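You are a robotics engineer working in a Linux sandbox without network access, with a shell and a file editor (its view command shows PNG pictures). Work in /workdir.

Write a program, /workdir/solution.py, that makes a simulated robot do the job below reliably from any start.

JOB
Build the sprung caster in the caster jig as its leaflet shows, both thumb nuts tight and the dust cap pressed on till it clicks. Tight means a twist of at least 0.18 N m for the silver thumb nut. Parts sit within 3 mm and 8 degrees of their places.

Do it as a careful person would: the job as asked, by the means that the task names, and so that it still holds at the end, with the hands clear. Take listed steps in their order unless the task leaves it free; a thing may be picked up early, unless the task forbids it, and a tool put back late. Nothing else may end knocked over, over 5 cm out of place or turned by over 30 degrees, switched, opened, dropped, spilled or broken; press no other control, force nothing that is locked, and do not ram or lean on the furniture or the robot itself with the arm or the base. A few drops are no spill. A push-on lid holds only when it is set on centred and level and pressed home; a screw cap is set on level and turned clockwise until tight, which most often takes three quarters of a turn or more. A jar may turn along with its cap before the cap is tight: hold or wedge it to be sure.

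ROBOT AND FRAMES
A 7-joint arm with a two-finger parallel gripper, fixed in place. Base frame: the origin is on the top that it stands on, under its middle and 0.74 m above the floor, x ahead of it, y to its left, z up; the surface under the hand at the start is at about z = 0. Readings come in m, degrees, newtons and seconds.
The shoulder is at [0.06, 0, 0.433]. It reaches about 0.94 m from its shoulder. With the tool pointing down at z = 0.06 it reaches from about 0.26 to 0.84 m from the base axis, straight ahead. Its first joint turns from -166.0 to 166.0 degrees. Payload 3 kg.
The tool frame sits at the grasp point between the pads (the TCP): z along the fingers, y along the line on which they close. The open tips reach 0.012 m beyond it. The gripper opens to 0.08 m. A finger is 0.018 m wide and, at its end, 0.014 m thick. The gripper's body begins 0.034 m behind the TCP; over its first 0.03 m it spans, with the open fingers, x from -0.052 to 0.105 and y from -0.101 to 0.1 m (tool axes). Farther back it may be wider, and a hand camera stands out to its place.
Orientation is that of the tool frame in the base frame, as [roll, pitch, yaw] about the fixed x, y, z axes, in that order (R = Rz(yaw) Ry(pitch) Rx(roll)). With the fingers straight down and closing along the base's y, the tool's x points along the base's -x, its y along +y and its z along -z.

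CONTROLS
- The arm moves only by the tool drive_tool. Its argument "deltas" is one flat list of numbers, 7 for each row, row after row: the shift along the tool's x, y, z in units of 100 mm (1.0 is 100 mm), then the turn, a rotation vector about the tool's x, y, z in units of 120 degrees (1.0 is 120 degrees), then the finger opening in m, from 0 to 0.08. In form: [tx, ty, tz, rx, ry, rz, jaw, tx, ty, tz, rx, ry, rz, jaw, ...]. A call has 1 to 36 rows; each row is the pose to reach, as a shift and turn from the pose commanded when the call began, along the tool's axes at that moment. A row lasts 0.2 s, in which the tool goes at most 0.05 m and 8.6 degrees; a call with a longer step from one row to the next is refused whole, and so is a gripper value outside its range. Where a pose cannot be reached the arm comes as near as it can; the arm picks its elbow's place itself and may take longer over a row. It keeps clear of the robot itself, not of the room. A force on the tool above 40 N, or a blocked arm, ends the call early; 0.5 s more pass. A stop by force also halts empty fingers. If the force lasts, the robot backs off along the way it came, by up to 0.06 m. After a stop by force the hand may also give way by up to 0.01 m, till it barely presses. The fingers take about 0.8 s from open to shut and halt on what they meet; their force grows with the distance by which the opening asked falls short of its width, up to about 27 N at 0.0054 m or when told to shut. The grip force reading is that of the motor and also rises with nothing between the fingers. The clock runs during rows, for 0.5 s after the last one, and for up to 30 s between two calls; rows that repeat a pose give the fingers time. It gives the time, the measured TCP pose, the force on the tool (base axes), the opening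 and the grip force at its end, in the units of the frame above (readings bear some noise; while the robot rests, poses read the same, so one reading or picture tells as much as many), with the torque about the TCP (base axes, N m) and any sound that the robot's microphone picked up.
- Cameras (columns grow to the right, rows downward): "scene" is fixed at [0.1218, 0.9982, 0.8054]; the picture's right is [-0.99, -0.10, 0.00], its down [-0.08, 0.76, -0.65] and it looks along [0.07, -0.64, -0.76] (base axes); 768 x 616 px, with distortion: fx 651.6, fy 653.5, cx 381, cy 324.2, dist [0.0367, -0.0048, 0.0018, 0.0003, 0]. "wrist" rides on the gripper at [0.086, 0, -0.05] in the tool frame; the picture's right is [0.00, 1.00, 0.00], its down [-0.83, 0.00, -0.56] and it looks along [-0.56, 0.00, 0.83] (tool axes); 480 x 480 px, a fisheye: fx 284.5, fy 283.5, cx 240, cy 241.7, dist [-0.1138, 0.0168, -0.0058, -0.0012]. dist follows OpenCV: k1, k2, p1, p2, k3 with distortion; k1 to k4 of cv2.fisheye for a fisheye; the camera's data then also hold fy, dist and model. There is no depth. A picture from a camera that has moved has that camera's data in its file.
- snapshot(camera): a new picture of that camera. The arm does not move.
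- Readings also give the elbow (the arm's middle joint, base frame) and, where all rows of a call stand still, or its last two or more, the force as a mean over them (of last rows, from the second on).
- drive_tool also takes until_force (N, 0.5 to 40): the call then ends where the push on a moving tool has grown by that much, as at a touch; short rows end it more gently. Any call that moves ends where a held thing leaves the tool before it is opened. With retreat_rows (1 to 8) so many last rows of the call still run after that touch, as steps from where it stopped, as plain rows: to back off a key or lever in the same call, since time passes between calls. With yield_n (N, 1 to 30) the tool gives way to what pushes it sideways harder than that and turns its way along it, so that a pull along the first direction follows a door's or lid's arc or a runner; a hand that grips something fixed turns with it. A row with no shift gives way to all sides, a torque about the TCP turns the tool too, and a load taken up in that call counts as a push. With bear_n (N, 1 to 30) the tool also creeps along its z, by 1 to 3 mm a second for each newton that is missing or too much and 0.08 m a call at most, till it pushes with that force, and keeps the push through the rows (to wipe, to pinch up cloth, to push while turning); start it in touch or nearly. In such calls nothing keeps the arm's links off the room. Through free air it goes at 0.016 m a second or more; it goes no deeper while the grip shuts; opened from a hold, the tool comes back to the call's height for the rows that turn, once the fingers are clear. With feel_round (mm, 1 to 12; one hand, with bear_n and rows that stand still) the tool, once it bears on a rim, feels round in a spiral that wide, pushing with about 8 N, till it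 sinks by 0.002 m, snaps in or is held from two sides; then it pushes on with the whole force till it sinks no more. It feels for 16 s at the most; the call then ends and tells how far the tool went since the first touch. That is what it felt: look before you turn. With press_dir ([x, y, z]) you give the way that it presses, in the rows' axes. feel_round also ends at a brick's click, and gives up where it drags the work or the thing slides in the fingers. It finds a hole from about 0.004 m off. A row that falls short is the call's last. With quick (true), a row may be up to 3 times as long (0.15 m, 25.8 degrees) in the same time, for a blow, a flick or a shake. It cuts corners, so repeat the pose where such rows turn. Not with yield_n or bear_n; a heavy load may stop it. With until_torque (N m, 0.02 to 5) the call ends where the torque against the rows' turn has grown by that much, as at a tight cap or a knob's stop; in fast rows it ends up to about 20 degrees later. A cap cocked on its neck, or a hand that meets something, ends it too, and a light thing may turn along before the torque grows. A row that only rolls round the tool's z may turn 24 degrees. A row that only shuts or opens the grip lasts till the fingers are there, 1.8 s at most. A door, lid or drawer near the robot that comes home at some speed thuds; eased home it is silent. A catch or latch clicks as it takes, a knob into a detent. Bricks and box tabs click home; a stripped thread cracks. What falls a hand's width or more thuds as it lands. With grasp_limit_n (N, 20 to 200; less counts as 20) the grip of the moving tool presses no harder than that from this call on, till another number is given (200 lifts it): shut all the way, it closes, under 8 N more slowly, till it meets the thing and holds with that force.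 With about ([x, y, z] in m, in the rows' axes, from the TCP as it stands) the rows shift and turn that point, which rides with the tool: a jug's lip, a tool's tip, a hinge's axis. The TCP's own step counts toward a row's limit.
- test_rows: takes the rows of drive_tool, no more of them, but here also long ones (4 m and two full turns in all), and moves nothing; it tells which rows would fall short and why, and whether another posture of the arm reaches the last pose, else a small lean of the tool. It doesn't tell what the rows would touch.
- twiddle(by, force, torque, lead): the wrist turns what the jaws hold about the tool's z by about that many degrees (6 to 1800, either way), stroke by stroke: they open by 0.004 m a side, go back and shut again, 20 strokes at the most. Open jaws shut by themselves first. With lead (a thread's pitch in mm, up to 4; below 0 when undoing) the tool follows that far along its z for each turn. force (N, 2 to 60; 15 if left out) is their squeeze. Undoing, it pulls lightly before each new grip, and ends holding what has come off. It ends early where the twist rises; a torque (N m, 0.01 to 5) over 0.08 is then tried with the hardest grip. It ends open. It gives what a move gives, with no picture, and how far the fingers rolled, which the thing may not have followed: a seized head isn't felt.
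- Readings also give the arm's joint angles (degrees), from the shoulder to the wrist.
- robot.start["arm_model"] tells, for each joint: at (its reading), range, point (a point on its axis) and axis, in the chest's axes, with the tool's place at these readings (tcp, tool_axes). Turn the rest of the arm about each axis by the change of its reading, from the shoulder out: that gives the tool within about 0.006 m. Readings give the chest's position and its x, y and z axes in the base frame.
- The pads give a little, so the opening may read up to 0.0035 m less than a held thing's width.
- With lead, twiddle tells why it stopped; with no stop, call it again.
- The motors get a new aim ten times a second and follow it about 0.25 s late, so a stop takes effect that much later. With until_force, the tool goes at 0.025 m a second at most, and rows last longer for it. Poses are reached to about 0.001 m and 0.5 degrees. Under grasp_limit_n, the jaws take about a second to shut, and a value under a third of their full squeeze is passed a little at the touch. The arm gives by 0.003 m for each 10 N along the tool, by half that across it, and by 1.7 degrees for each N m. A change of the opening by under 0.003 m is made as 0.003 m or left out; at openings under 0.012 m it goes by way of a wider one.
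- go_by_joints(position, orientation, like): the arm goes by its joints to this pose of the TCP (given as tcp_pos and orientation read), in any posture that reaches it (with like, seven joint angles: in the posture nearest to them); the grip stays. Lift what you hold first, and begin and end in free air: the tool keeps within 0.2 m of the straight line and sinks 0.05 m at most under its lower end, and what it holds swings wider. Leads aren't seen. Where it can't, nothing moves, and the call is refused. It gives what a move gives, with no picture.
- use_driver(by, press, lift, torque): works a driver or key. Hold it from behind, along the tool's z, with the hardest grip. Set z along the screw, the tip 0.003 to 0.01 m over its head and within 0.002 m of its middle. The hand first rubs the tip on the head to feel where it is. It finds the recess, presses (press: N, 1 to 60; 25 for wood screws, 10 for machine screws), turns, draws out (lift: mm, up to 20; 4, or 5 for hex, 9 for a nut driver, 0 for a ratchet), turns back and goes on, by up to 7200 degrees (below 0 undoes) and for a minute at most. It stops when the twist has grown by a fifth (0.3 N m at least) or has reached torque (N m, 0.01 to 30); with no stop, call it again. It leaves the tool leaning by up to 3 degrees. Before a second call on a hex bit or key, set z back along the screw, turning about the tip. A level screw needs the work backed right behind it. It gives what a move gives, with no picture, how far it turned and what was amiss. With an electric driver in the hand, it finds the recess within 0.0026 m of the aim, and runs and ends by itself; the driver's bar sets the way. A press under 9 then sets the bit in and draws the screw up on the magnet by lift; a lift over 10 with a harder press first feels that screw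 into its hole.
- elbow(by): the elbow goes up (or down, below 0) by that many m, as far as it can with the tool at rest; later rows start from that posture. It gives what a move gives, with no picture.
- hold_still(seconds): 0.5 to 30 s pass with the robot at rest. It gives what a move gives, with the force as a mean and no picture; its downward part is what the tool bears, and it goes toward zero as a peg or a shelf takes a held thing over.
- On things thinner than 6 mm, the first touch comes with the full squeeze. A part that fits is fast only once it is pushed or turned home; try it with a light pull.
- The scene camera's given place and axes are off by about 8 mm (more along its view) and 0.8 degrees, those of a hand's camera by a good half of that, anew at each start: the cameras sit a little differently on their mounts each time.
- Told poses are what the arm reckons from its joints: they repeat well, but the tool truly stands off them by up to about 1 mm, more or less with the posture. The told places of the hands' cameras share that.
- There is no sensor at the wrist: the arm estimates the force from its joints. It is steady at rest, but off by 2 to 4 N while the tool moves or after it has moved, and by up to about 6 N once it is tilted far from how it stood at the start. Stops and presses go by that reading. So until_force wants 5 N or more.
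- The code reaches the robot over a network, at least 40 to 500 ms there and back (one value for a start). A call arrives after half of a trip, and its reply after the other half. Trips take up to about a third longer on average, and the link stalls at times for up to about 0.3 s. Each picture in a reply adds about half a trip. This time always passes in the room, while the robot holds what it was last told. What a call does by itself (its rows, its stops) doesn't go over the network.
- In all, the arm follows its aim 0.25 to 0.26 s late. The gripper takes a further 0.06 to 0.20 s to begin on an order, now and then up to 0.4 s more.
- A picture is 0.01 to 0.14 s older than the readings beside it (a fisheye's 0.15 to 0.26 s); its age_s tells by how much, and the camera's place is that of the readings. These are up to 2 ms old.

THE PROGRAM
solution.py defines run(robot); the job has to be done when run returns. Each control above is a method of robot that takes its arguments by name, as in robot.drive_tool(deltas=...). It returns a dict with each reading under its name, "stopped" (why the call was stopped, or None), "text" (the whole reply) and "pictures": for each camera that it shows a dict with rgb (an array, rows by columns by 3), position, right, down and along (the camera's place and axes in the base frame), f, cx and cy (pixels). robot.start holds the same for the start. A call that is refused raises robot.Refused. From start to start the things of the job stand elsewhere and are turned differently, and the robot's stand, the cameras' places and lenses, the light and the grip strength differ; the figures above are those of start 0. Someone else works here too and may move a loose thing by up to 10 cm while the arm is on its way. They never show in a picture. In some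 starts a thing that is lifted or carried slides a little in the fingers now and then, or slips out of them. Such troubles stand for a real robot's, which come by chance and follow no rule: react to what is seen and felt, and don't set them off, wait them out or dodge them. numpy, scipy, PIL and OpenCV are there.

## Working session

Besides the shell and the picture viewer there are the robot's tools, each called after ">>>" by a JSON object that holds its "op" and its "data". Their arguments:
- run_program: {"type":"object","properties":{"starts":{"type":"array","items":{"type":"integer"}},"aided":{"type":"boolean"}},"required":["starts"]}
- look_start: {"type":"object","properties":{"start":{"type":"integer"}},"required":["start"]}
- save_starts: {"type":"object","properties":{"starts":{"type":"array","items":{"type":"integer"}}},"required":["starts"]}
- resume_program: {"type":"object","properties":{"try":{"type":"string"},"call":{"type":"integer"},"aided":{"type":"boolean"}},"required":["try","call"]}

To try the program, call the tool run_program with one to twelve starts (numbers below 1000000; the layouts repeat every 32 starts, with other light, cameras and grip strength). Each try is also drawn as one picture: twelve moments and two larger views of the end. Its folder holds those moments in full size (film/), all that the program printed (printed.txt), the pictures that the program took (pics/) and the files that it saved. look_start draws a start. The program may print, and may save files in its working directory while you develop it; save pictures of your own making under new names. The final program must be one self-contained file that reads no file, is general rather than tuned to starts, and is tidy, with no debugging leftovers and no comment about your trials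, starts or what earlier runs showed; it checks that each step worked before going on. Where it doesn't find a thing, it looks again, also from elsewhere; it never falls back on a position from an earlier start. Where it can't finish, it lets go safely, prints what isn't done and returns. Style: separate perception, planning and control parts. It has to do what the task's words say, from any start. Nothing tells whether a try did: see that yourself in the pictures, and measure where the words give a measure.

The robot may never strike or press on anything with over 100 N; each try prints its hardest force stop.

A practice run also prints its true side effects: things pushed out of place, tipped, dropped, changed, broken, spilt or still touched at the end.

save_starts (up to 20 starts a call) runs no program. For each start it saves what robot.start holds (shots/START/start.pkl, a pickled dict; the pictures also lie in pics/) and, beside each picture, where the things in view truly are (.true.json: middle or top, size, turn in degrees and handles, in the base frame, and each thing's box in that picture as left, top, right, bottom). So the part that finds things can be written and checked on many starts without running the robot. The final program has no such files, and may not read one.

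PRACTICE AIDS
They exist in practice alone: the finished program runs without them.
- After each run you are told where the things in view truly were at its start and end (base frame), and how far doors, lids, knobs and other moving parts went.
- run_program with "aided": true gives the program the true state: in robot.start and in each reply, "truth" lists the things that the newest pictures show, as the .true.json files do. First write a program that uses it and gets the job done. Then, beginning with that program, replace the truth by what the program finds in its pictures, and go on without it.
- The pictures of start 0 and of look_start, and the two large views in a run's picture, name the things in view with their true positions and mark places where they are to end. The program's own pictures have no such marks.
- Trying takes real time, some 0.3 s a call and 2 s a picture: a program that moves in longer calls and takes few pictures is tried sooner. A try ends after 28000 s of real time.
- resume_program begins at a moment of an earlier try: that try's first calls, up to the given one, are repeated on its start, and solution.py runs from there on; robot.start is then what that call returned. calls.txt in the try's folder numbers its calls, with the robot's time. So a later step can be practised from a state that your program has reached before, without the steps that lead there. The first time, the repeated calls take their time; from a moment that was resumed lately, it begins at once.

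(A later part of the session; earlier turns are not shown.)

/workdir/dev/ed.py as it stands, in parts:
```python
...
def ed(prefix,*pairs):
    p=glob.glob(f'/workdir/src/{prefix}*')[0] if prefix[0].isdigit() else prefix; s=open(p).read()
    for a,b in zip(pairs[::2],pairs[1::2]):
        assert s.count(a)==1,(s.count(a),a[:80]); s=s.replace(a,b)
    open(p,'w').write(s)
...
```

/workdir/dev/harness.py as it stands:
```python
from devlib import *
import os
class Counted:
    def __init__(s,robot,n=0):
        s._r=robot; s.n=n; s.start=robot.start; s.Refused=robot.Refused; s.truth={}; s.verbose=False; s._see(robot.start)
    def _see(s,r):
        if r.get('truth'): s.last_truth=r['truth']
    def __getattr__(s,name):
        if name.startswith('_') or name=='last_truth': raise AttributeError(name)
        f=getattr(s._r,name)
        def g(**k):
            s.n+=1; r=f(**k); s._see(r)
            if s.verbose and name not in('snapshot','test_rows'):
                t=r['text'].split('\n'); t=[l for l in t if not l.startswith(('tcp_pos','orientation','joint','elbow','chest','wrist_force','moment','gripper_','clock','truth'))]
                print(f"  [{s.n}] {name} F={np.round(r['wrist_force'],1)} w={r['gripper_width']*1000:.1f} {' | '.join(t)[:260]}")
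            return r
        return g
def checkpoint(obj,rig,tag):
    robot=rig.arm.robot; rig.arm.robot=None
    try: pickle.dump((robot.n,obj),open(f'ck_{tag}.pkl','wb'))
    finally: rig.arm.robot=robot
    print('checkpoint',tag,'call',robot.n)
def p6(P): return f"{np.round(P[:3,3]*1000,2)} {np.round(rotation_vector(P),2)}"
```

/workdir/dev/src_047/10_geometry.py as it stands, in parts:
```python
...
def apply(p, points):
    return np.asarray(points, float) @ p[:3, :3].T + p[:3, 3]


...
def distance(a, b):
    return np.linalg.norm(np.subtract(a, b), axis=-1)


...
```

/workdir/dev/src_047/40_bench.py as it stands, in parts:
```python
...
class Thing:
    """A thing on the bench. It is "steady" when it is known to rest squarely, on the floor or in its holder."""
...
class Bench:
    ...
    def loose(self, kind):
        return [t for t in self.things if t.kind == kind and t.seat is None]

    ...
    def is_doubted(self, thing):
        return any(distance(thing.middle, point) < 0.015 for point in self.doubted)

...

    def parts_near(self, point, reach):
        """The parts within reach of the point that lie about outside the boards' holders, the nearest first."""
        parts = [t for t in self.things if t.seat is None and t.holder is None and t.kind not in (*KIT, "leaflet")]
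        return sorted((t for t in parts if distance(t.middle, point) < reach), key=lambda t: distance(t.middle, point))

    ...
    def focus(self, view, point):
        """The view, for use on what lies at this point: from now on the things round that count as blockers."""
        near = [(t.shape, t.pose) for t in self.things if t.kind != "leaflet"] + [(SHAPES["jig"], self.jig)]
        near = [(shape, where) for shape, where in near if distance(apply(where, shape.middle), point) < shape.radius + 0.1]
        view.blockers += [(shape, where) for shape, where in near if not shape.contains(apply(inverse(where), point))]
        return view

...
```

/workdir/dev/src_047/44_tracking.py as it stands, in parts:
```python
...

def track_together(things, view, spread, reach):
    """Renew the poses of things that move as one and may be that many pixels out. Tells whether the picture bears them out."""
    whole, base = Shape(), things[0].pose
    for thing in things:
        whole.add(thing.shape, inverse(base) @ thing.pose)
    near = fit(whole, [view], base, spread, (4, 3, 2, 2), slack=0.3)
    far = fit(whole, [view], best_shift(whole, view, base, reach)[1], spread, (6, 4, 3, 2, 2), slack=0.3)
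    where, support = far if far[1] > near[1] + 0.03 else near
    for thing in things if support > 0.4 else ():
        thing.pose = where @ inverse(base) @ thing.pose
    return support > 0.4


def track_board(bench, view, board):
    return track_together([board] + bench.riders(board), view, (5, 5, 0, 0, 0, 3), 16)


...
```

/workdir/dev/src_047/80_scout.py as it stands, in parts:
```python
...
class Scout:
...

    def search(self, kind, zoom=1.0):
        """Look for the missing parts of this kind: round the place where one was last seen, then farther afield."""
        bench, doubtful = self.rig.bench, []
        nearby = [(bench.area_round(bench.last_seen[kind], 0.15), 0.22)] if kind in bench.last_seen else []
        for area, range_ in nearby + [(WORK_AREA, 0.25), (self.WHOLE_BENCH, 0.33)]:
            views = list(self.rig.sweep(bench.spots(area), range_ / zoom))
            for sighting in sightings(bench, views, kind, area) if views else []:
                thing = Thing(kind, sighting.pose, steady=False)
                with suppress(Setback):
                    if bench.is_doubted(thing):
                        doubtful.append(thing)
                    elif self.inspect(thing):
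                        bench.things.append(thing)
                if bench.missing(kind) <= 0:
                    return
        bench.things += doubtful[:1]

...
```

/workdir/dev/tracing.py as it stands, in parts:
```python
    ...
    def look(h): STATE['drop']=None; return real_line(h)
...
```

```bash
cd /workdir/src; cat 42_finding*; cat ../dev/t_peg.py ../dev/t_drop.py ../dev/ed.py
```

```text
# =============================================================================
# Perception: finding the boards, the leaflet and the parts
# =============================================================================

# A hue is (log red / green, log blue / green), reckoned from that of the bare bench.
HUES = {"bench": (0, 0), "grey": (0.14, -0.11), "wood": (0.29, -0.37), "red": (0.65, -0.15),
        "yellow": (0.33, -0.75), "green": (-0.35, -0.4)}
COLOUR_OF = {"studded leg": "red", "plain leg": "red", "wheel": "yellow", "spacer": "yellow", "bumper": "green"}
WORK_AREA = (-0.46, 0.46, -0.25, 0.28)


def bench_colour(bench, views):
    points = bench.spots(WORK_AREA)
    return np.median(np.vstack([sample(view.rgb, view.project(points[view.sees(points)])) for view in views]), 0)


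def tones(bench, view):
    """For each pixel whether it is paler than the bench, and the index of the nearest of the hues."""
    if view.tones is None:
        log = np.log((cv2.GaussianBlur(view.rgb.astype(np.float32), (0, 0), 1.0) + 6) / (bench.colour + 6))
        hues = log[..., ::2] - log[..., 1:2]
        view.tones = log.mean(2) > 0.12, np.argmin([((hues - hue) ** 2).sum(2) for hue in HUES.values()], 0).astype(np.uint8)
    return view.tones


def coloured(bench, view, colour):
    return tones(bench, view)[1] == list(HUES).index(colour)


def find_rectangle(bench, views, masks, height, size, area, sides=(1, 1, 1, 1)):
    """The pose of a rectangle that the masks fill, and that they do not overstep at its chosen sides."""
    chart = Chart(bench.jig[:3, 3], 0.65, 0.005)
    image, allowed = chart.merge(views, [mask - 0.5 for mask in masks], height), bench.within(area, chart.points(0))
    window, half, found = Chart((0, 0), np.hypot(*size) / 2 + 0.02, chart.cell), np.array(size) / 2, []
    for facing in heading(bench.jig[:3, 0]) + np.arange(-90, 90, 3):
        x, y, _ = np.moveaxis(apply(turn("z", -facing), window.points(0)), -1, 0)
        beyond = np.array([-x - half[0], x - half[0], -y - half[1], y - half[1]])
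        inside, rim = beyond.max(0) < 0, (beyond.max(0) < 0.02) & (np.array(sides)[beyond.argmax(0)] > 0)
        template = inside / inside.sum() - (rim & ~inside) / (rim & ~inside).sum()
        _, score, _, spot = cv2.minMaxLoc(cv2.filter2D(image, -1, template), allowed.astype(np.uint8))
        found.append((score, shift(*chart.place(spot)) @ turn("z", facing)))
    return max(found, key=lambda f: f[0])[1]


def find_leaflet(bench, views):
    """The leaflet's pose, from its lower edge."""
    pale = [tones(bench, view)[0] & coloured(bench, view, "grey") for view in views]
    strip = find_rectangle(bench, views, pale, 0.002, (0.42, 0.03), (-0.15, 0.25, 0.15, 0.36), (1, 1, 1, 0))
    return fit(SHAPES["leaflet"], views, strip @ shift(y=0.0965 - 0.015), (15, 10, 0, 0, 0, 3), (12, 8, 6, 4, 3))


def find_board(bench, views, kind):
    """A kitting board's pose and the support for it."""
    loaded = Shape().add(SHAPES[kind], np.eye(4))
    for k, (part, place) in enumerate(KIT[kind]):
        if (kind, k) not in bench.empty_holders:
            loaded.add(SHAPES[part], place)
    wood = [coloured(bench, view, "wood") for view in views]
    for other in bench.boards():
        if other.kind != kind:
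            wood = [mask > view.silhouette(other.shape, other.pose) for mask, view in zip(wood, views)]
    rough = find_rectangle(bench, views, wood, 0.01, np.ptp(SHAPES[kind].points, axis=0)[:2], (-0.42, 0.42, -0.25, 0.25))
    rough, _ = fit(SHAPES[kind], views, rough, (8, 8, 0, 0, 0, 3), (8, 6, 4))
    return max((fit(loaded, views, rough @ turn("z", a), (3, 3, 0, 0, 0, 1), (3, 2)) for a in (0, 180)), key=lambda f: f[1])


@lru_cache(None)
def resting_ups(kind):
    """The directions, in its own axes, that can point up while a part that is not round lies on a flat floor."""
    normals, heights = hull_faces(kind)
    ups = []
    for up in (settled(kind, -normal) for normal in normals[np.argsort(heights)]):
        if all(angle_between(up, other) > 30 for other in ups):
            ups.append(up)
    return ups


@lru_cache(None)
def attitudes(kind):
    """Turns that cover the ways in which the part may lie, also propped on the edge of something."""
    if kind in ROUND:
        rings = [(0, 1), (25, 6), (48, 10), (70, 12), (90, 16), (110, 12), (132, 10), (155, 6), (180, 1)]
        rings = rings[:5] if kind in END_FOR_END else rings
        return [turn("z", 360 * k / count) @ turn("y", tilt) for tilt, count in rings for k in range(count)]
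    return [turn("z", facing) @ turn_onto(up, UP) for up in resting_ups(kind) for facing in range(0, 360, 10)]


def set_on_floor(bench, shape, attitude, place):
    """The pose with this attitude and its middle over the place, with its lowest point on the floor there."""
    lowest = ((shape.points - shape.middle) @ attitude[2, :3]).min()
    return pose((*place[:2], bench.floor(place[:2]) - lowest), attitude[:3, :3]) @ pose(-shape.middle)


def signs_of(bench, view, kind):
    """Where the picture has this kind's colour or, if it has none to speak of, edges; known things are left out."""
    known = np.zeros_like(view.usable)
    for shape, where, is_floor in bench.scenery():
        known |= view.silhouette(shape, where, first_body=is_floor)
        if is_floor:
            index, pixel, _, _ = edges_in_view(shape, view, inverse(view.pose) @ where)
            ends = view.project(apply(where, shape.points[index, None] + shape.spans[index, None] * [[-0.5], [0.5]]))
            cv2.polylines(known, ends.round().astype(np.int32), False, 1)
    signs = coloured(bench, view, COLOUR_OF[kind]) if kind in COLOUR_OF else np.clip(view.edge_maps().max(0) / 255 - 0.15, 0, 1)
    return signs * (cv2.dilate(known | (view.usable == 0), np.ones((7, 7))) == 0)


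def likely_places(bench, views, kind, area):
    """Points at which a part of this kind may lie, the likeliest first."""
    x0, x1, y0, y1 = area
    chart = Chart(apply(bench.jig, [(x0 + x1) / 2, (y0 + y1) / 2, 0]), np.hypot(x1 - x0, y1 - y0) / 2, 0.004)
    heights = bench.floor(chart.places) + 0.01
    size = min(SHAPES[kind].radius, 0.03) / chart.cell
    merged = chart.merge(views, [signs_of(bench, view, kind) for view in views], heights)
    merged = cv2.GaussianBlur(merged * bench.within(area, chart.points(0)), (0, 0), size / 2)
    peaks = (merged == ndimage.maximum_filter(merged, int(2 * size) + 1)) & (merged > 0.08)
    return chart.points(heights)[peaks][np.argsort(-merged[peaks])]


def best_shift(shape, view, where, reach):
    """Slide the shape's outline over the picture. Returns the score and the pose, at the same height, of the best match."""
    _, pixel, normal, weight = edges_in_view(shape, view, inverse(view.pose) @ where)
    if len(pixel) < 8:
        return 0.0, where
    maps, thin = view.edge_maps(), slice(None, None, len(pixel) // 120 + 1)
    direction = np.round(np.arctan2(normal[thin, 1], normal[thin, 0]) / (np.pi / 8)).astype(int) % 8
    steps = np.arange(-reach, reach + 1, 1 + reach // 9)
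    column, row = (np.clip(np.round(pixel[thin, k, None]).astype(int) + steps, 0, maps.shape[2 - k] - 1) for k in (0, 1))
    nearness = maps[direction[:, None, None], row[:, :, None], column[:, None, :]]
    score = np.tensordot(weight[thin] / weight[thin].sum() / 255, nearness, 1)
    down, across = np.unravel_index(score.argmax(), score.shape)
    middle = apply(where, shape.middle)
    matched = view.at_height(view.project(middle) + (steps[across], steps[down]), middle[2])
    return float(score.max()), moved(where, matched - middle)


def colour_share(bench, views, kind, where):
    """How much of the part's silhouette has the part's colour."""
    masks = [view.silhouette(SHAPES[kind], where) & view.usable for view in views]
    colours = [COLOUR_OF[kind]] if kind in COLOUR_OF else ["grey", "bench"]
    hits = [(coloured(bench, view, colour) & mask).sum() for view, mask in zip(views, masks) for colour in colours]
    return sum(hits) / (sum(mask.sum() for mask in masks) + 1)


def lying_flat(bench, kind, where):
    """The nearest pose in which the part rests squarely on the floor, or None if it is far from any."""
    shape, up = SHAPES[kind], where[2, :3]
    rest = settled(kind, up)
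    if kind in ROUND:
        rest = apply(turn(np.cross(UP, up) + 1e-9, angle_between(rest, UP)), UP)
    flat = set_on_floor(bench, shape, where @ turn_onto(rest, up), apply(where, shape.middle))
    close = angle_between(up, rest) < 15 and distance(apply(flat, shape.middle), apply(where, shape.middle)) < 0.005
    return flat if close else None


class Sighting:
    """A pose in which the pictures show a part, how well they bear it out, and whether it rests squarely."""

    def __init__(self, bench, views, kind, guess):
        shape = SHAPES[kind]
        self.pose, self.support = fit(shape, views, guess, (6, 6, 4, 10, 10, 10), (6, 5, 4, 3, 2, 2), slack=0.2)
        flat = lying_flat(bench, kind, self.pose)
        self.flat = False
        if flat is not None:
            flat, support = fit(shape, views, flat, (4, 4, 0, 0, 0, 8), (4, 3, 2, 2), slack=0.2)
            may_be_propped = np.ptp(bench.floor(apply(flat, shape.points))) > 0
            if support > self.support * (0.95 if may_be_propped else 0.72):
                self.pose, self.support, self.flat = flat, support, True
        self.middle = apply(self.pose, shape.middle)
        outline = apply(self.pose, shape.points)
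        sunk = bench.floor(outline).min() - outline[:, 2].min()
        self.merit = (self.support + 0.08 * self.flat) * min(1.0, colour_share(bench, views, kind, self.pose) / 0.4)
        self.merit *= np.interp(sunk, (0.002, 0.012), (1, 0.3))


def shows_well(view, point):
    return view.sees(point[None])[0] and angle_between(view.eye - point, UP) < 50


def match_attitudes(bench, view, kind, place):
    """The poses about that place whose outlines suit one picture best."""
    shape = SHAPES[kind]
    reach = int(np.clip(0.7 * shape.radius * view.focal[0] / distance(view.eye, place), 5, 30))
    matches = [best_shift(shape, view, set_on_floor(bench, shape, attitude, place), reach) for attitude in attitudes(kind)]
    matches = sorted(matches, key=lambda match: -match[0])[:3]
    if kind not in ROUND:
        tilts = [turn((np.cos(a), np.sin(a), 0), 7 * k) for k in (1, 2, 3) for a in np.arange(6 * k) * np.pi / 3 / k]
        middle = apply(matches[0][1], shape.middle)
        tilted = [best_shift(shape, view, turned_about(middle, tilt, matches[0][1]), reach // 2) for tilt in tilts]
        matches = matches[:2] + sorted(tilted, key=lambda match: -match[0])[:2]
    return [where for score, where in matches if score > 0.15]


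def examine(bench, views, kind, place):
    """The best sighting of a part of this kind about that place, or None."""
    views = sorted((view for view in views if shows_well(view, place)), key=lambda view: distance(view.eye, place))[:3]
    guesses = [where for view in views[:2] for where in match_attitudes(bench, view, kind, place)]
    return max((Sighting(bench, views, kind, where) for where in guesses), key=lambda s: s.merit, default=None)


def sightings(bench, views, kind, area):
    """Sightings of parts of this kind that are not on record, the most convincing first."""
    places = likely_places(bench, views, kind, area)[:bench.missing(kind) + 4]
    found = [s for s in (examine(bench, views, kind, place) for place in places) if s is not None and s.merit > 0.35]
    solids = bench.solids(bench.boards())
    found = [s for s in found if Relief(bench.jig, solids, 0.004, ceiling=s.middle[2] + 0.006).under(s.middle) < s.middle[2] - 0.002]
    found.sort(key=lambda s: -s.merit)
    return [s for k, s in enumerate(found) if all(distance(s.middle, other.middle) > SHAPES[kind].radius for other in found[:k])]


def take_stock(bench, views):
    """Renew the record of all that is not yet fitted, from pictures of the whole bench."""
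    bench.colour = bench_colour(bench, views)
    bench.things = bench.fitted()
    leaflet, support = find_leaflet(bench, views)
    if support > 0.25:
        bench.things.append(Thing("leaflet", leaflet))
        for view in views:
            view.blockers.append((SHAPES["leaflet"], leaflet))
    for kind, holders in KIT.items():
        board, support = find_board(bench, views, kind)
        if support > 0.35:
            parts = [Thing(part, board @ place, holder=(kind, k)) for k, (part, place) in enumerate(holders)]
            bench.things += [Thing(kind, board)] + [part for part in parts if part.holder not in bench.empty_holders]
    for kind in sorted({seat.kind for seat in SEATS}, key=lambda kind: -SHAPES[kind].radius):
        if bench.missing(kind) > 0:
            found = [s for s in sightings(bench, views, kind, WORK_AREA) if s.merit > 0.5]
            bench.things += [Thing(kind, s.pose, steady=False) for s in found[:bench.missing(kind)]]
from vw import *
import re
rows=[]
for d in sorted(glob.glob('/workdir/runs/048_*')):
    run=d.split('/')[-1]
    for l in open(d+'/log.txt'):
        m=re.search(r'track_board wide board v(\d+) True',l)
        if not m: continue
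        v=tv(run,int(m.group(1))); b=v.bench; B=[t for t in b.boards() if t.kind=='wide board'][0]
        track_board(b,v,B); base=list(v.blockers); allthings=list(b.things)
        for k,(kind,place) in enumerate(KIT['wide board']):
            P=B.pose@place; full=[t for t in allthings if t.kind==kind and distance(t.middle,P[:3,3])<.004]
            if v.meta['point'] is None or distance(v.meta['point'],P[:3,3])>.075 or not v.sees(P[None,:3,3])[0]: continue
            b.things=[t for t in allthings if t not in full]; v.blockers=list(base); b.focus(v,P[:3,3])
            W,s=fit(SHAPES[kind],[v],P,(1,1,.5,.5,.5,1),(2,2),slack=.2)
            rows.append((kind,bool(full),s,colour_share(b,[v],kind,W),distance(W[:3,3],P[:3,3])*1000))
        b.things=allthings
for kind in ('spacer','bearing','tube'):
    for f in (True,False):
        a=np.array([r[2:] for r in rows if r[:2]==(kind,f)])
        if len(a): print(kind,f,len(a),'support',np.percentile(a[:,0],[0,10,50,90,100]).round(2),'colour',np.percentile(a[:,1],[0,10,50,90,100]).round(2),'d',np.percentile(a[:,2],[50,100]).round(1))
"""offline: can the planner recover a part dropped in any attitude?"""
from t_plan import *
from t_why import upto
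from collections import Counter
def st(g): return g.style if g.style=='rough' else str(g.style).replace(' ','')
def park(b,th,p):
    T=p.goals[0][0]; th.pose=T@turn_onto(settled(th.kind,T[2,:3]),T[2,:3]); th.pose=set_on_floor(b,th.shape,pose(axes=th.pose[:3,:3]),th.middle)
    return f'park({st(p.grip)},t{angle_between(T[:3,2],UP):.0f}>{angle_between(th.pose[:3,2],UP):.0f})'
def attempt(b,kin,th,seat):
    note=''
    for k in range(6):
        P=GripPlanner(kin,b,th,seat); d=next(P.direct(),None)
        if d: return True,note+st(d.grip)
        p=next(P.by_parking(),None) or next(P.by_rough_grip(),None)
        if p is None: return False,note+f'NONE{len(P.picks)}'
        note+=park(b,th,p)+' '
    return False,note+'LOOP'
if __name__=='__main__':
  rng=np.random.default_rng(1); N=int(sys.argv[1])
  for name in sys.argv[2:]:
    seat=next(x for x in SEATS if x.name.startswith(name)); kind=seat.kind
    ups=resting_ups(kind) if kind not in ROUND else [settled(kind,unit(u)) for u in ([.01,0,1],[.01,0,-1],[1,0,0])]
    for up in ups:
        res=[]
        for k in range(N):
            s=int(rng.integers(32)); b,kin=bench_for(s); th,seat=upto(b,seat.name)
            while True:
                place=th.middle+(b.jig[:3,3]-th.middle)*rng.uniform()+rng.normal(0,.04,3)
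                P=set_on_floor(b,th.shape,turn('z',rng.uniform(0,360))@turn_onto(up,UP),place); pts=apply(P,th.shape.points)
                if (Obstacles(b,(th,)).relief(BARE).under(pts)<pts[:,2]+.0005).all(): break
            th.pose=P; ok,note=attempt(b,kin,th,seat); res.append(ok)
            if k<1 or not ok: print('   ',s,th.middle.round(2),note[:230],flush=True)
        print(name,np.round(up,2),sum(res),'of',N,flush=True)
import glob
def ed(prefix,*pairs):
    p=glob.glob(f'/workdir/src/{prefix}*')[0] if prefix[0].isdigit() else prefix; s=open(p).read()
    for a,b in zip(pairs[::2],pairs[1::2]):
        assert s.count(a)==1,(s.count(a),a[:80]); s=s.replace(a,b)
    open(p,'w').write(s)
def cut(prefix,first,last,new):
    """replace from the start of `first` up to (not including) `last`; last=None: to the end"""
    p=glob.glob(f'/workdir/src/{prefix}*')[0]; s=open(p).read(); assert s.count(first)==1,first
    i=s.index(first); j=len(s) if last is None else s.index(last,i+1); open(p,'w').write(s[:i]+new+s[j:])
```

```bash
cd /workdir/src; cat 15_models*; cat ../dev/tracing.py
```

```text
# =============================================================================
# What the things look like (millimetres; round parts have their axis along z)
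# =============================================================================

JIG_TOP = 28.0
AXLE, PIVOT, PIN = (0.0, 0.0), (62.2, 18.1), (68.2, -9.0)
STUD_TOP, PIN_TOP, STEM_HEIGHT, STEM_ROOT, STEM_TIP = 62.8, 52.6, 20.0, 43.0, 89.0
ALONG_X = turn("y", 90)


def rod(radius, bottom, top, chamfer, pieces=8):
    return [(radius, z, 0) for z in np.linspace(bottom, top - chamfer, pieces + 1)] + [(radius - chamfer, top, 0.7)]


def jig_shape():
    shape = Shape().prism(rectangle(-76, 76, -56, 56, (24, 18)), 0, JIG_TOP, weight=0.4, creases=(0, 0.7))
    pins = [(-44.7, 17.1, 9), (-44.7, -19.9, 9), (26.8, 37.9, 9), (38.2, -29.1, 9), (54.9, -13.3, 9),
            (67.6, 37.4, 22), (67.6, -4.1, 22)]
    for x, y, height in pins:
        top = JIG_TOP + height
        profile = [(5.1, JIG_TOP, 0), (5.1, (JIG_TOP + top - 3.8) / 2, 0), (5.1, top - 3.8, 0), (3.3, top, 0.7)]
        shape.lathe(profile, (x, y), count=16)
    shape.prism(rectangle(60.5, 73.6, 3.6, 29.7, (4, 8)), JIG_TOP, JIG_TOP + 5.8)
    shape.prism(rectangle(-36.8, 33.8, -52.7, -40.2, (20, 4)), JIG_TOP - 0.1, JIG_TOP, weight=0.7, creases=(0, 1))
    for corner in rectangle(-67.6, 67.6, -47.6, 47.6, (1, 1)):
        shape.mark(circle(5.2, corner, 12), JIG_TOP, weight=0.5)
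    return shape


def plate_shape():
    shape = Shape().prism(belt([(*AXLE, 16.9), (*PIN, 12.9), (*PIVOT, 15.9)]), 0, 5.8)
    return shape.mark(circle(6.3, (34.1, 3.0)), 5.8).mark(circle(6.3, (34.1, 3.0)), 0, -1)


def studded_leg_shape():
    shape = plate_shape()
    for centre, radius, top in ((AXLE, 3.85, STUD_TOP), (PIVOT, 3.85, STUD_TOP), (PIN, 2.9, PIN_TOP)):
        shape.lathe(rod(radius, 5.8, top, 0.7), centre, count=16)
    return shape


def plain_leg_shape():
    shape = plate_shape()
    for centre, radius in ((AXLE, 4.2), (PIVOT, 4.2), (PIN, 3.5)):
        shape.mark(circle(radius, centre, 16), 5.8).mark(circle(radius, centre, 16), 0, -1)
    return shape


def crown_shape():
    nose = circle(15, count=24)[6:19]
    outline = divided(np.vstack([nose, [(STEM_ROOT, -15), (STEM_ROOT, 15)]]), [1] * 12 + [10, 8, 10])
    shape = Shape().prism(outline, 0, 40, layers=6).mark(circle(4.1, count=16), 40).mark(circle(4.1, count=16), 0, -1)
    return shape.lathe(rod(5.85, STEM_ROOT, STEM_TIP, 1), (-STEM_HEIGHT, 0), at=ALONG_X, count=16)


def round_shape(profile, rings, open_top=True, count=24):
    """A round part, centred on its middle, with rings that show on its flat ends."""
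    shape = Shape().lathe(profile, count=count)
    for radius, weight in rings:
        shape.mark(circle(radius, count=count), profile[0][1], -1, weight=weight)
        if open_top:
            shape.mark(circle(radius, count=count), profile[-1][1], weight=weight)
    return shape


def tube_profile(radius, length, chamfer, pieces=2):
    heights = np.linspace(chamfer - length / 2, length / 2 - chamfer, pieces + 1)
    side = [(radius, z, 0.6 * (k in (0, pieces))) for k, z in enumerate(heights)]
    return [(radius - chamfer, -length / 2, 0), *side, (radius - chamfer, length / 2, 0)]


def nut_shape():
    shape = Shape().lathe([(7.8, -7.9, 0.5), (7.8, -5, 0), (7.8, -2.6, 0.5)], weight=0.6)
    shape.lathe([(12.25, -2.7, 1.1), (12.3, 2.5, 0), (12.25, 7.7, 1.1)])
    return shape.mark(circle(4.3), 7.7).mark(circle(4.1), -7.9, -1)


def wheel_shape():
    half = [(21.7, 14.8), (25.8, 12), (28.6, 7)]
    profile = [(r, -z, 0) for r, z in half] + [(29, 0, 0)] + [(r, z, 0) for r, z in half[::-1]]
    return round_shape(profile, [(17.3, 1), (11.2, 1)], count=32)


PEGS = {"wide board": [(-80, 70), (-25, 70), (-80, 0), (-25, 0), (62, -80), (12, 36)], "narrow board": [(62, 90)]}
RAILS = {"wide board": (-75, -13), "narrow board": (-20, 20)}


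def board_shape(kind, length, width, ribs=()):
    shape = Shape().prism(rectangle(-length / 2, length / 2, -width / 2, width / 2, (24, 24)), 0, 10, creases=(0.3, 0.5))
    for x0, x1, y0, y1, top in [(x - 4, x + 4, -105, -45, 18) for x in RAILS[kind]] + list(ribs):
        shape.prism(rectangle(x0, x1, y0, y1, ((x1 - x0) // 4, (y1 - y0) // 4)), 10, top, weight=0.2)
    for centre in PEGS[kind]:
        shape.lathe([(6, 10, 0), (6, 18, 0.5)], centre, weight=0.5, count=12)
        shape.lathe([(2.6, 18, 0), (2.6, 23, 0.5)], centre, weight=0.3, count=8)
    return shape


CAP_PROFILE = [(15.5, -9, 0.4), (16, -8.5, 0), (16, -1, 0), (16, 5.3, 0), (14.6, 8.2, 0), (12.3, 9.2, 0.1)]
SHAPES = {
    "jig": jig_shape(),
    "studded leg": studded_leg_shape(),
    "plain leg": plain_leg_shape(),
    "crown": crown_shape(),
    "spacer": round_shape(tube_profile(7.25, 7.8, 0.35), [(4.3, 1)]),
    "bearing": round_shape(tube_profile(10.85, 7, 0.1), [(4.15, 0.6), (6.2, 1), (9.3, 1)]),
    "tube": round_shape(tube_profile(6.25, 9.9, 0.4), [(4.3, 0.4)]),
    "wheel": wheel_shape(),
    "bumper": round_shape(tube_profile(10.9, 39, 1.4, 8), [(4.7, 0.7)]),
    "nut": nut_shape(),
    "barrel": round_shape(tube_profile(15.95, 36, 0.9, 8), [(7.35, 0.7)]),
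    "cap": round_shape(CAP_PROFILE, [(6.5, 0.4)], open_top=False),
    "wide board": board_shape("wide board", 209.4, 229.4),
    "narrow board": board_shape("narrow board", 169.4, 229.4,
                                [(x0, x1, y, y + 4, 14) for x0, x1 in ((-72, -36), (-4, 14)) for y in (60, 86)]),
}

ROUND = ("spacer", "bearing", "tube", "wheel", "bumper", "nut", "barrel", "cap")
END_FOR_END = {kind: turn("x", 180) for kind in ("spacer", "bearing", "tube", "wheel", "bumper", "barrel")}
END_FOR_END["crown"] = shift(z=0.04) @ turn("x", 180)
BALANCE_POINT = {"studded leg": (39, 4, 11), "plain leg": (37, 3, 3), "crown": (19, 0, 20), "nut": (0, 0, 1.7)}


@lru_cache(None)
def hull_faces(kind):
    """The outward normals of the faces of the part's hull, and how far each is from its balance point."""
    planes = ConvexHull(SHAPES[kind].corners()).equations
    return planes[:, :3], -planes[:, :3] @ BALANCE_POINT.get(kind, (0, 0, 0)) * MM - planes[:, 3]


def settled(kind, up):
    """The direction, in its own axes, that points up when the part has come to rest from standing with "up" upward."""
    normals, heights = hull_faces(kind)
    for _ in range(12):
        up = -normals[np.argmin(normals @ up / heights)]
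    return up


def tilt_between(kind, up, other):
    """How far the part must tip from one upward direction to the other; a round part's rolling doesn't count."""
    return abs(angle_between(up, UP) - angle_between(other, UP)) if kind in ROUND else angle_between(up, other)


def alike_poses(kind, where):
    """The poses in which the part looks and fits the same; a round part's y axis is made level."""
    poses = [where] + ([where @ END_FOR_END[kind]] if kind in END_FOR_END else [])
    return [frame(p[:3, 3], p[:3, 2], UP + (0.001, 0, 0)) for p in poses] if kind in ROUND else poses


BENCH_FRONT = -0.39
LEAFLET_LEAN = 58.6
SHAPES["leaflet"] = Shape().prism(rectangle(-210, 210, 0, 305, (30, 24)), -2, 0, creases=(0, 0),
                                  at=shift(y=-0.0965, z=0.002) @ turn("x", LEAFLET_LEAN))

# Blocks are (x0, x1, y0, y1, z0, z1). What is bolted to the bench with the jig is given in the jig's frame,
# the robot's own stand in the base frame and the hand in the tool's frame.
FIXTURES = [(-538, -237, 148, 487, 0, 102), (345, 572, 166, 446, 0, 18), (345, 560, 180, 215, 0, 205),
            (375, 545, 210, 400, 0, 125), (-656, -463, -99, 133, 0, 11), (-656, -488, -85, 125, 0, 26),
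            (-520, -482, 85, 122, 0, 56), (-640, -560, 20, 125, 0, 75)]
WALLS = [(-800, 700, 505, 700, 0, 600), (612, 700, -450, 505, 0, 600)]
STAND = [(-210, 152, -133, 220, 58, 102), (-110, 110, -110, 110, 0, 58), (-90, 140, -75, 90, 100, 400)]
HAND_BODY = [(-23, 23, -101, 101, -100, -34), (-53, -23, -17, 17, -90, -36), (23, 80, -8, 8, -100, -66),
             (-47, 47, -47, 47, -270, -100), (-36, 36, -96, 102, -165, -100)]
CAMERA_HOUSING = ((-16, 16, -16, 16, -28, 0), shift(0.086, 0, -0.05) @ turn("y", -34.2))
FINGER_TIP = 0.012
FINGER = [(-9.3, 9.3, 0, 14.5, -9, 12), (-10, 10, 3, 21, -18, -9), (-11, 11, 6, 28, -34, -18)]


def finger_blocks(opening):
    half = opening / MM / 2
    return [(x0, x1, *sorted((side * (half + y0), side * (half + y1))), z0, z1)
            for x0, x1, y0, y1, z0, z1 in FINGER for side in (-1, 1)]


def block_shape(blocks):
    shape = Shape()
    for x0, x1, y0, y1, z0, z1 in blocks:
        shape.prism(rectangle(x0, x1, y0, y1, (1, 1)), z0, z1)
    return shape


def block_surface(block, spacing):
    """Points all over a block's faces, in metres."""
    ticks = [np.linspace(a, b, int((b - a) / spacing) + 2) for a, b in np.reshape(block, (3, 2))]
    grid = np.stack(np.meshgrid(*ticks, indexing="ij"), -1)
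    outer = np.ones(grid.shape[:3], bool)
    outer[1:-1, 1:-1, 1:-1] = False
    return grid[outer] * MM


# Where the kitting boards hold their parts, in the board's frame.
KIT = {
    "wide board": [("spacer", shift(-0.080, 0, 0.022)), ("spacer", shift(-0.025, 0, 0.022)),
                   ("bearing", shift(-0.080, 0.070, 0.0215)), ("bearing", shift(-0.025, 0.070, 0.0215)),
                   ("tube", shift(0.062, -0.080, 0.023))],
    "narrow board": [("plain leg", shift(-0.0325, -0.0745, 0.018)), ("crown", shift(-0.040, 0, 0.010)),
                     ("barrel", shift(-0.054, 0.075, 0.0256) @ ALONG_X), ("cap", shift(0.005, 0.075, 0.0256) @ ALONG_X)],
}
"""dev only: logs what the job does, saves views and checkpoints"""
import lib
from harness import *
import traceback,resource
import ctypes; _c=ctypes.CDLL("libc.so.6"); _c.mallopt(-3,1<<20); _c.mallopt(-1,8<<20)
LOG=[]; STATE={}
T0=time.time()
def log(*a):
    R=STATE['R']; print(f"[{R.n} t{STATE['rig'].arm.reading['clock']:.0f}]",*a,file=STATE['f'],flush=True)
def mm(v): return np.round(np.asarray(v)*1000,1)
def dp(A,B,shape=None):
    m=np.zeros(3) if shape is None else shape.middle
    return f"d{mm(apply(B,m)-apply(A,m))} r{np.round(rotation_vector(B@inverse(A)),1)}"
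def tru(kind,near):
    c=[t for t in getattr(STATE['R'],'last_truth',[]) if KINDS.get(t['name'])==kind]
    if not c: return ''
    t=min(c,key=lambda t:distance(t['centre'],near)); return f" TRUE{mm(t['centre']-near)} tilt {t['tilt']}"
def wrap(owner,name,after=None,before=None):
    f=getattr(owner,name)
    def g(*a,**k):
        b=before(*a,**k) if before else None
        t=time.time()
        try: r=f(*a,**k)
        except Setback as e:
            if after: log(name,'!!',e)
            raise
        if after:
            m=after(r,b,*a,**k)
            if m is not None: log(name,m,f'({time.time()-t:.0f}s)' if time.time()-t>8 else '')
        return r
    setattr(owner,name,g)
def vn(views): return 'v'+','.join(str(getattr(v,'number','?')) for v in views)
def snapped(v,b,rig):
    v.number=STATE['R'].n; point=STATE.pop('point',None)
    pickle.dump(dict(tool=v.tool,width=rig.arm.width,corr=rig.correction,point=point,jig=rig.bench and rig.bench.jig,colour=rig.bench and rig.bench.colour,
        held=rig.held and rig.held.kind,in_hand=rig.in_hand,things=rig.bench and [(t.kind,t.pose,t.seat and t.seat.name,t is rig.held) for t in rig.bench.things]),open(f'v{v.number:03d}.pkl','wb'))
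def unblocked(v):
    import copy; v=copy.copy(v); v.blockers=v.blockers[:-1]; return v
def no_screwing(names=("axle nut","pivot nut")):
    """dev: leave the nuts on top of their studs, to save real time"""
    real=Handler.screw; Handler.screw=lambda h,s:True if s.name in names else real(h,s)
    for s in SEATS:
        if s.name in names and s.bottom: s.place=moved(s.place,UP*s.bottom); s.lead-=s.bottom; s.bottom=0.
def install():
    if STATE.get('installed'): return
    STATE['installed']=1
    wrap(Rig,'snap',snapped)
    wrap(Rig,'look',None,lambda rig,point,*a,**k:STATE.update(point=point))
    wrap(Rig,'calibrate',lambda r,b,rig:f'{r} {p6(rig.correction)}')
    wrap(Rig,'travel',lambda r,b,rig,goal,onward=():None if r else f'NO WAY to {mm(goal[:3,3])} twist {rig.arm.kinematics.twist(goal):.0f} lean {angle_between(goal[:3,2],-UP):.0f}')
    real_test=Counted.__getattr__
    def spy(s,name):
        f=real_test(s,name)
        if name!='test_rows': return f
        def g(**k):
            r=f(**k)
            if 'would fall short' in r['text']: log('test_rows',np.degrees(STATE['rig'].arm.joints).round(),len(k['deltas'])//7,r['text'][18:170])
            return r
        return g
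    Counted.__getattr__=spy
    wrap(Arm,'change_posture',lambda r,b,arm,j:f'{b} -> {np.degrees(arm.joints).round()}',lambda arm,j:np.degrees(arm.joints).round())
    wrap(Arm,'drive',lambda r,b,arm,path,**k:None if not r and not arm.reading.get('heard') else f"{str(r)[:70]} F{arm.force} w{arm.width*1000:.1f} {k} {arm.reading.get('heard') or ''} {[l for l in arm.reading['text'].splitlines() if 'hardest' in l]}")
    wrap(Arm,'act',lambda r,b,arm,c,**k:f"{c} {r.get('fingers rolled')} {r['stopped']} z{arm.tool[2,3]*1000:.1f} j7 {np.degrees(arm.joints[6]):.0f} {r.get('heard') or ''}")
    wrap(lib,'take_stock',lambda r,b,bench,views:vn(views)+' '+'; '.join(f'{t.kind} {mm(t.middle)}{tru(t.kind,t.middle)}' for t in bench.things if t.holder is None and t.seat is None))
    wrap(lib,'sightings',lambda r,b,bench,views,kind,area:f"{kind} {[(round(float(s.merit),2),mm(s.middle).round().tolist()) for s in r]}")
    wrap(lib,'track',lambda r,b,t,views,*a:f"{t.kind} {vn(views)} {r} {dp(b,t.pose,t.shape)} s{support_for(t.shape,views[-1],t.pose):.2f}{tru(t.kind,t.middle)}",lambda t,*a:t.pose)
    wrap(Scout,'inspect',lambda r,b,s,t:f"{t.kind} {r and vn(r)} {dp(b,t.pose,t.shape)} at {mm(t.middle)} tilt {angle_between(t.pose[:3,2],UP):.0f} steady {t.steady} s{r and round(fit(t.shape,r,t.pose,(.1,)*6,(2,))[1],2)}{tru(t.kind,t.middle)}",lambda s,t:t.pose)
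    wrap(lib,'track_assembly',lambda r,b,bench,view,seat:f"{vn([view])} {dp(b,bench.pose_of(seat.host))} {STATE.pop('sup','')}",lambda bench,view,seat:(STATE.pop('sup',''),bench.pose_of(seat.host))[1])
    wrap(lib,'track_together',lambda r,b,*a:STATE.update(sup=STATE.get('sup','')+str(r)[0]))
    wrap(Handler,'_feel',lambda r,b,h,seat:f"{r} gap {h._gap(seat)*1000:.1f} {dp(b,h.arm.tool)} "+' | '.join(l for l in h.arm.reading['text'].splitlines() if not l.startswith(('tcp_pos','orientation','joint','elbow','chest','moment','gripper_','clock','truth')))[:300],lambda h,s:h.arm.tool)
    wrap(lib,'track_in_hand',lambda r,b,shape,view,ih,sp:None if sp[0]!=1 else f"{vn([view])} {dp(ih,r[0],shape)} s{r[1]:.2f}"+tru(STATE['rig'].held.kind,apply(view.tool@r[0],shape.middle)))
    wrap(lib,'gap_in_seat',lambda r,b,bench,views,seat:f"{seat.name} {vn(views)} gap {r[0]*1000:.1f} {dp(bench.home(seat)[0],r[1])} s{r[2]:.2f}{tru(seat.kind,apply(r[1],SHAPES[seat.kind].middle))}")
    wrap(Handler,'grasp',lambda r,b,h,t,g,v:f"{t.kind} {r} style {g.style} w{h.arm.width*1000:.1f} twist {h.arm.kinematics.twist(h.arm.tool):.0f} lean {angle_between(h.arm.tool[:3,2],-UP):.0f}")
    wrap(Handler,'push',lambda r,b,h,seat:f"{seat.name} {r} gap {h._gap(seat)*1000:.1f} short {h.short*1000:.0f} twist {h.arm.kinematics.twist(h.arm.tool):.0f} F{h.arm.force}")
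    wrap(Handler,'tamp',lambda r,b,h,t:f'{r*1000:.1f} of {len(t)}')
    wrap(Handler,'park',lambda r,b,h,*a:'done')
    wrap(Handler,'_tighten',lambda r,b,h:f'{r:.3f} now {h.arm.twisting:.3f}')
    wrap(Handler,'haul',lambda r,b,h,bd,hl:f'{bd.kind} {r} w{hl.grip.width*1000:.0f} plan {mm(hl.shifts[-1])} {dp(b,bd.pose)}',lambda h,bd,hl:bd.pose)
    wrap(lib,'track_board',lambda r,b,bench,v,bd:f'{bd.kind} {vn([v])} {r} {dp(b,bd.pose)}',lambda bench,v,bd:bd.pose)
    wrap(Handler,'_look_at_load',lambda r,b,h:f"{vn([r])} {dp(b,h.rig.in_hand,h.rig.held.shape)} s{support_for(h.rig.held.shape,unblocked(r),r.tool@h.rig.in_hand):.2f}",lambda h:h.rig.in_hand)
    wrap(Handler,'_check_hold',lambda *a:None)
    wrap(Handler,'_descend',lambda r,b,h,tool,**k:f'lag {mm((h.arm.tool-tool)[:3,3])} aim {mm((h.arm.aim-tool)[:3,3])} F{h.arm.force}')
    wrap(Obstacles,'way_out',lambda r,b,o,tool,*a:None if r is None else dp(tool,r))
    def ck(job,seat):
        try: pickle.dump((R.n,job,SEATS),open(f'ck{SEATS.index(seat):02d}.pkl','wb'))
        finally: job.rig.arm.robot=R
    def budget(scout,kind,**z):
        STATE['searches']=STATE.get('searches',0)+1
        if STATE['searches']>STATE.get('most_searches',8): raise RuntimeError('too many searches')
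    wrap(Scout,'search',lambda r,b,s,k,**z:k,budget)
    wrap(Job,'fill',lambda *a:None,ck)
    wrap(Job,'_make_way',lambda *a:'done'); wrap(Job,'_put_aside',lambda r,b,j,t:f'{t.kind} {r}')
def begin(robot,job=None,n=0):
    install(); R=STATE['R']=Counted(robot,n); STATE['f']=open('log.txt','a')
    if job is None: job=Job(R)
    job.rig.arm.robot=R; STATE['rig']=job.rig
    return job
def traced_run(robot):
    t0=time.time(); job=begin(robot); Job.__init__=lambda s,r:s.__dict__.update(job.__dict__)
    try: lib.run(STATE['R'])
    except Exception: log(traceback.format_exc()); print(traceback.format_exc()[-300:])
    log('END'); print(f'real {time.time()-t0:.0f}s cpu {time.process_time():.0f}s')
def resumed(robot,path):
    n,job,seats=pickle.load(open(path,'rb')); SEATS[:]=seats
    for t in job.rig.bench.things: t.shape=SHAPES[t.kind]
    return begin(robot,job,n)
def probing():
    """dev (aided): log the nut's true turn against the twist asked for"""
    def yaw(h):
        h.rig.snap(); c=[t for t in STATE['R'].last_truth if 'nut' in t['name']]
        t=min(c,key=lambda t:distance(t['centre'],h.arm.tool[:3,3])); return f"yaw {t['yaw']} z{t['centre'][2]}"
    def screw(h,seat):
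        arm=h.arm
        for _ in range(6):
            arm.act("twiddle", by=720, force=25, torque=0.22, lead=1.25)
            if arm.reading['stopped']: break
        log('PROBE first',yaw(h))
        for T in (0.22,0.3,0.4):
            arm.act("twiddle", by=60, force=25, torque=T, lead=1.25); log('PROBE twiddle',T,arm.reading.get('fingers rolled'),arm.reading['stopped'],yaw(h))
        for T in (0.3,0.6):
            arm.jaw, wrist = arm.width, np.degrees(arm.joints[6])
            arm.move(arm.aim @ turn("z", min(wrist, 50) - wrist)); m0=arm.twisting
            arm.grip(0); m1=arm.twisting; a=arm.tool
            stop=arm.drive([arm.aim @ turn("z", a) for a in range(2, 31, 2)], until_torque=T); m2=arm.twisting
            r=rotation_vector(inverse(a)@arm.tool)[2]; gf=arm.reading['gripper_force']
            arm.grip(h.grip.loose); log('PROBE hard',T,f'turned {r:.1f} stop {bool(stop)} m {m0:.2f} {m1:.2f} {m2:.2f} {arm.twisting:.2f} gf {gf}',yaw(h))
        arm.grip(0); ms=[arm.twisting]
        for k in range(5): arm.drive([arm.aim @ turn("z", a) for a in (1,2,3)]); ms.append(arm.twisting)
        arm.grip(h.grip.loose); log('PROBE steps',np.round(ms+[arm.twisting],2),yaw(h))
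        return True
    Handler.screw=screw
def dropping(chance=.22,seed=0):
    """dev stress test: let go of carried parts at random, as a slip would"""
    STATE['most_searches']=16
    real_lift,real_drive,real_line=Handler.lift,Arm.drive,Handler._look_at_load
    def lift(h):
        if 'rng' not in STATE: STATE['rng']=np.random.default_rng(int(abs(h.arm.tool[:3,3].sum())*1e7)+seed)
        rng=STATE['rng']; STATE['drop']=None
        if rng.uniform()<chance and STATE.get('drops',0)<5: STATE['drop']=int(rng.choice([1,2,3,4]) if rng.uniform()<.35 else rng.integers(8,24)); STATE['loose']=h.grip.loose
        return real_lift(h)
    def drive(arm,path,**k):
        n=STATE.get('drop')
        if n is None or STATE['rig'].held is None: return real_drive(arm,path,**k)
        if n>=len(path): STATE['drop']=n-len(path); return real_drive(arm,path,**k)
        STATE['drop']=None; STATE['drops']=STATE.get('drops',0)+1; deltas=np.reshape(arm._deltas(list(path[:n+1])+[path[min(n+j,len(path)-1)] for j in (1,2)]),(-1,7)); deltas[n:,6]=STATE['loose']
        arm.act('drive_tool',deltas=deltas.ravel().tolist()); heard=arm.reading.get('heard'); real_drive(arm,[arm.aim]*4)
        log('DROPPED',STATE['rig'].held.kind,mm(arm.tool[:3,3]),heard); return 'injected slip'
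    def look(h): STATE['drop']=None; return real_line(h)
    Handler.lift,Arm.drive,Handler._look_at_load=lift,drive,look
```

```bash
cd /workdir/dev; cat > e.py <<'E'
from ed import *
ed('80','''    def search(self, kind, zoom=1.0):
        """Look for the missing parts of this kind: round the place where one was last seen, then farther afield."""
        bench, doubtful = self.rig.bench, []
        nearby''','''    def _found_on_peg(self, kind):
        """Look whether a ring that slipped as it was lifted has dropped back onto its peg."""
        bench = self.rig.bench
        for board, place in bench.emptied_pegs(kind):
            with suppress(Setback):
                view = self.rig.look(apply(board.pose, place[:3, 3]))
                track_board(bench, view, board)
                thing = Thing(kind, board.pose @ place)
                if not bench.is_doubted(thing) and sits_on_peg(thing, bench.focus(view, thing.middle)):
                    bench.things.append(thing)
                    return True
        return False

    def search(self, kind, zoom=1.0):
        """Look for the missing parts of this kind: round the place where one was last seen, then farther afield."""
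        bench, doubtful = self.rig.bench, []
        if self._found_on_peg(kind):
            return
        nearby''')
ed('40','''    def parts_near(self''','''    def emptied_pegs(self, kind):
        """The board, and the place on it, of each peg from which a part of this kind has gone."""
        return [(board, place) for board in self.loose("wide board") for k, (part, place) in enumerate(KIT[board.kind])
                if part == kind and (board.kind, k) in self.empty_holders
                and all(distance(t.middle, apply(board.pose, place[:3, 3])) > 0.005 for t in self.loose(kind))]

    def parts_near(self''')
ed('44','''def track_together(''','''def sits_on_peg(thing, view):
    """Refine the pose of a ring that may be on its peg. Tells whether the picture shows more than the bare peg."""
    thing.pose, support = fit(thing.shape, [view], thing.pose, (1, 1, 0.5, 0.5, 0.5, 1), (2, 2), slack=0.2)
    return support > 0.55


def track_together(''')
E
python e.py; sed -i 's/>.075 or/>LIM or/; s/^rows=\[\]/rows=[]; LIM=float(sys.argv[1])/' t_peg.py; time python t_peg.py .2
```

```text
spacer True 65 support [0.6  0.69 0.85 0.91 0.93] colour [0.53 0.72 0.8  0.85 0.87] d [0.3 0.6]
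spacer False 56 support [0.19 0.21 0.28 0.44 0.87] colour [0.   0.   0.   0.   0.82] d [0.8 1.3]
bearing True 1 support [0.69 0.69 0.69 0.69 0.69] colour [0.93 0.93 0.93 0.93 0.93] d [0.1 0.1]
bearing False 52 support [0.11 0.12 0.13 0.19 0.24] colour [0.27 0.3  0.32 0.38 0.52] d [0.4 0.9]
tube True 26 support [0.58 0.64 0.73 0.81 0.83] colour [0.32 0.41 0.7  0.75 0.81] d [0.3 0.7]
tube False 5 support [0.33 0.34 0.36 0.37 0.39] colour [0.48 0.5  0.54 0.6  0.63] d [0.3 0.7]
real	0m17.391s
user	0m16.117s
sys	0m1.323s
```

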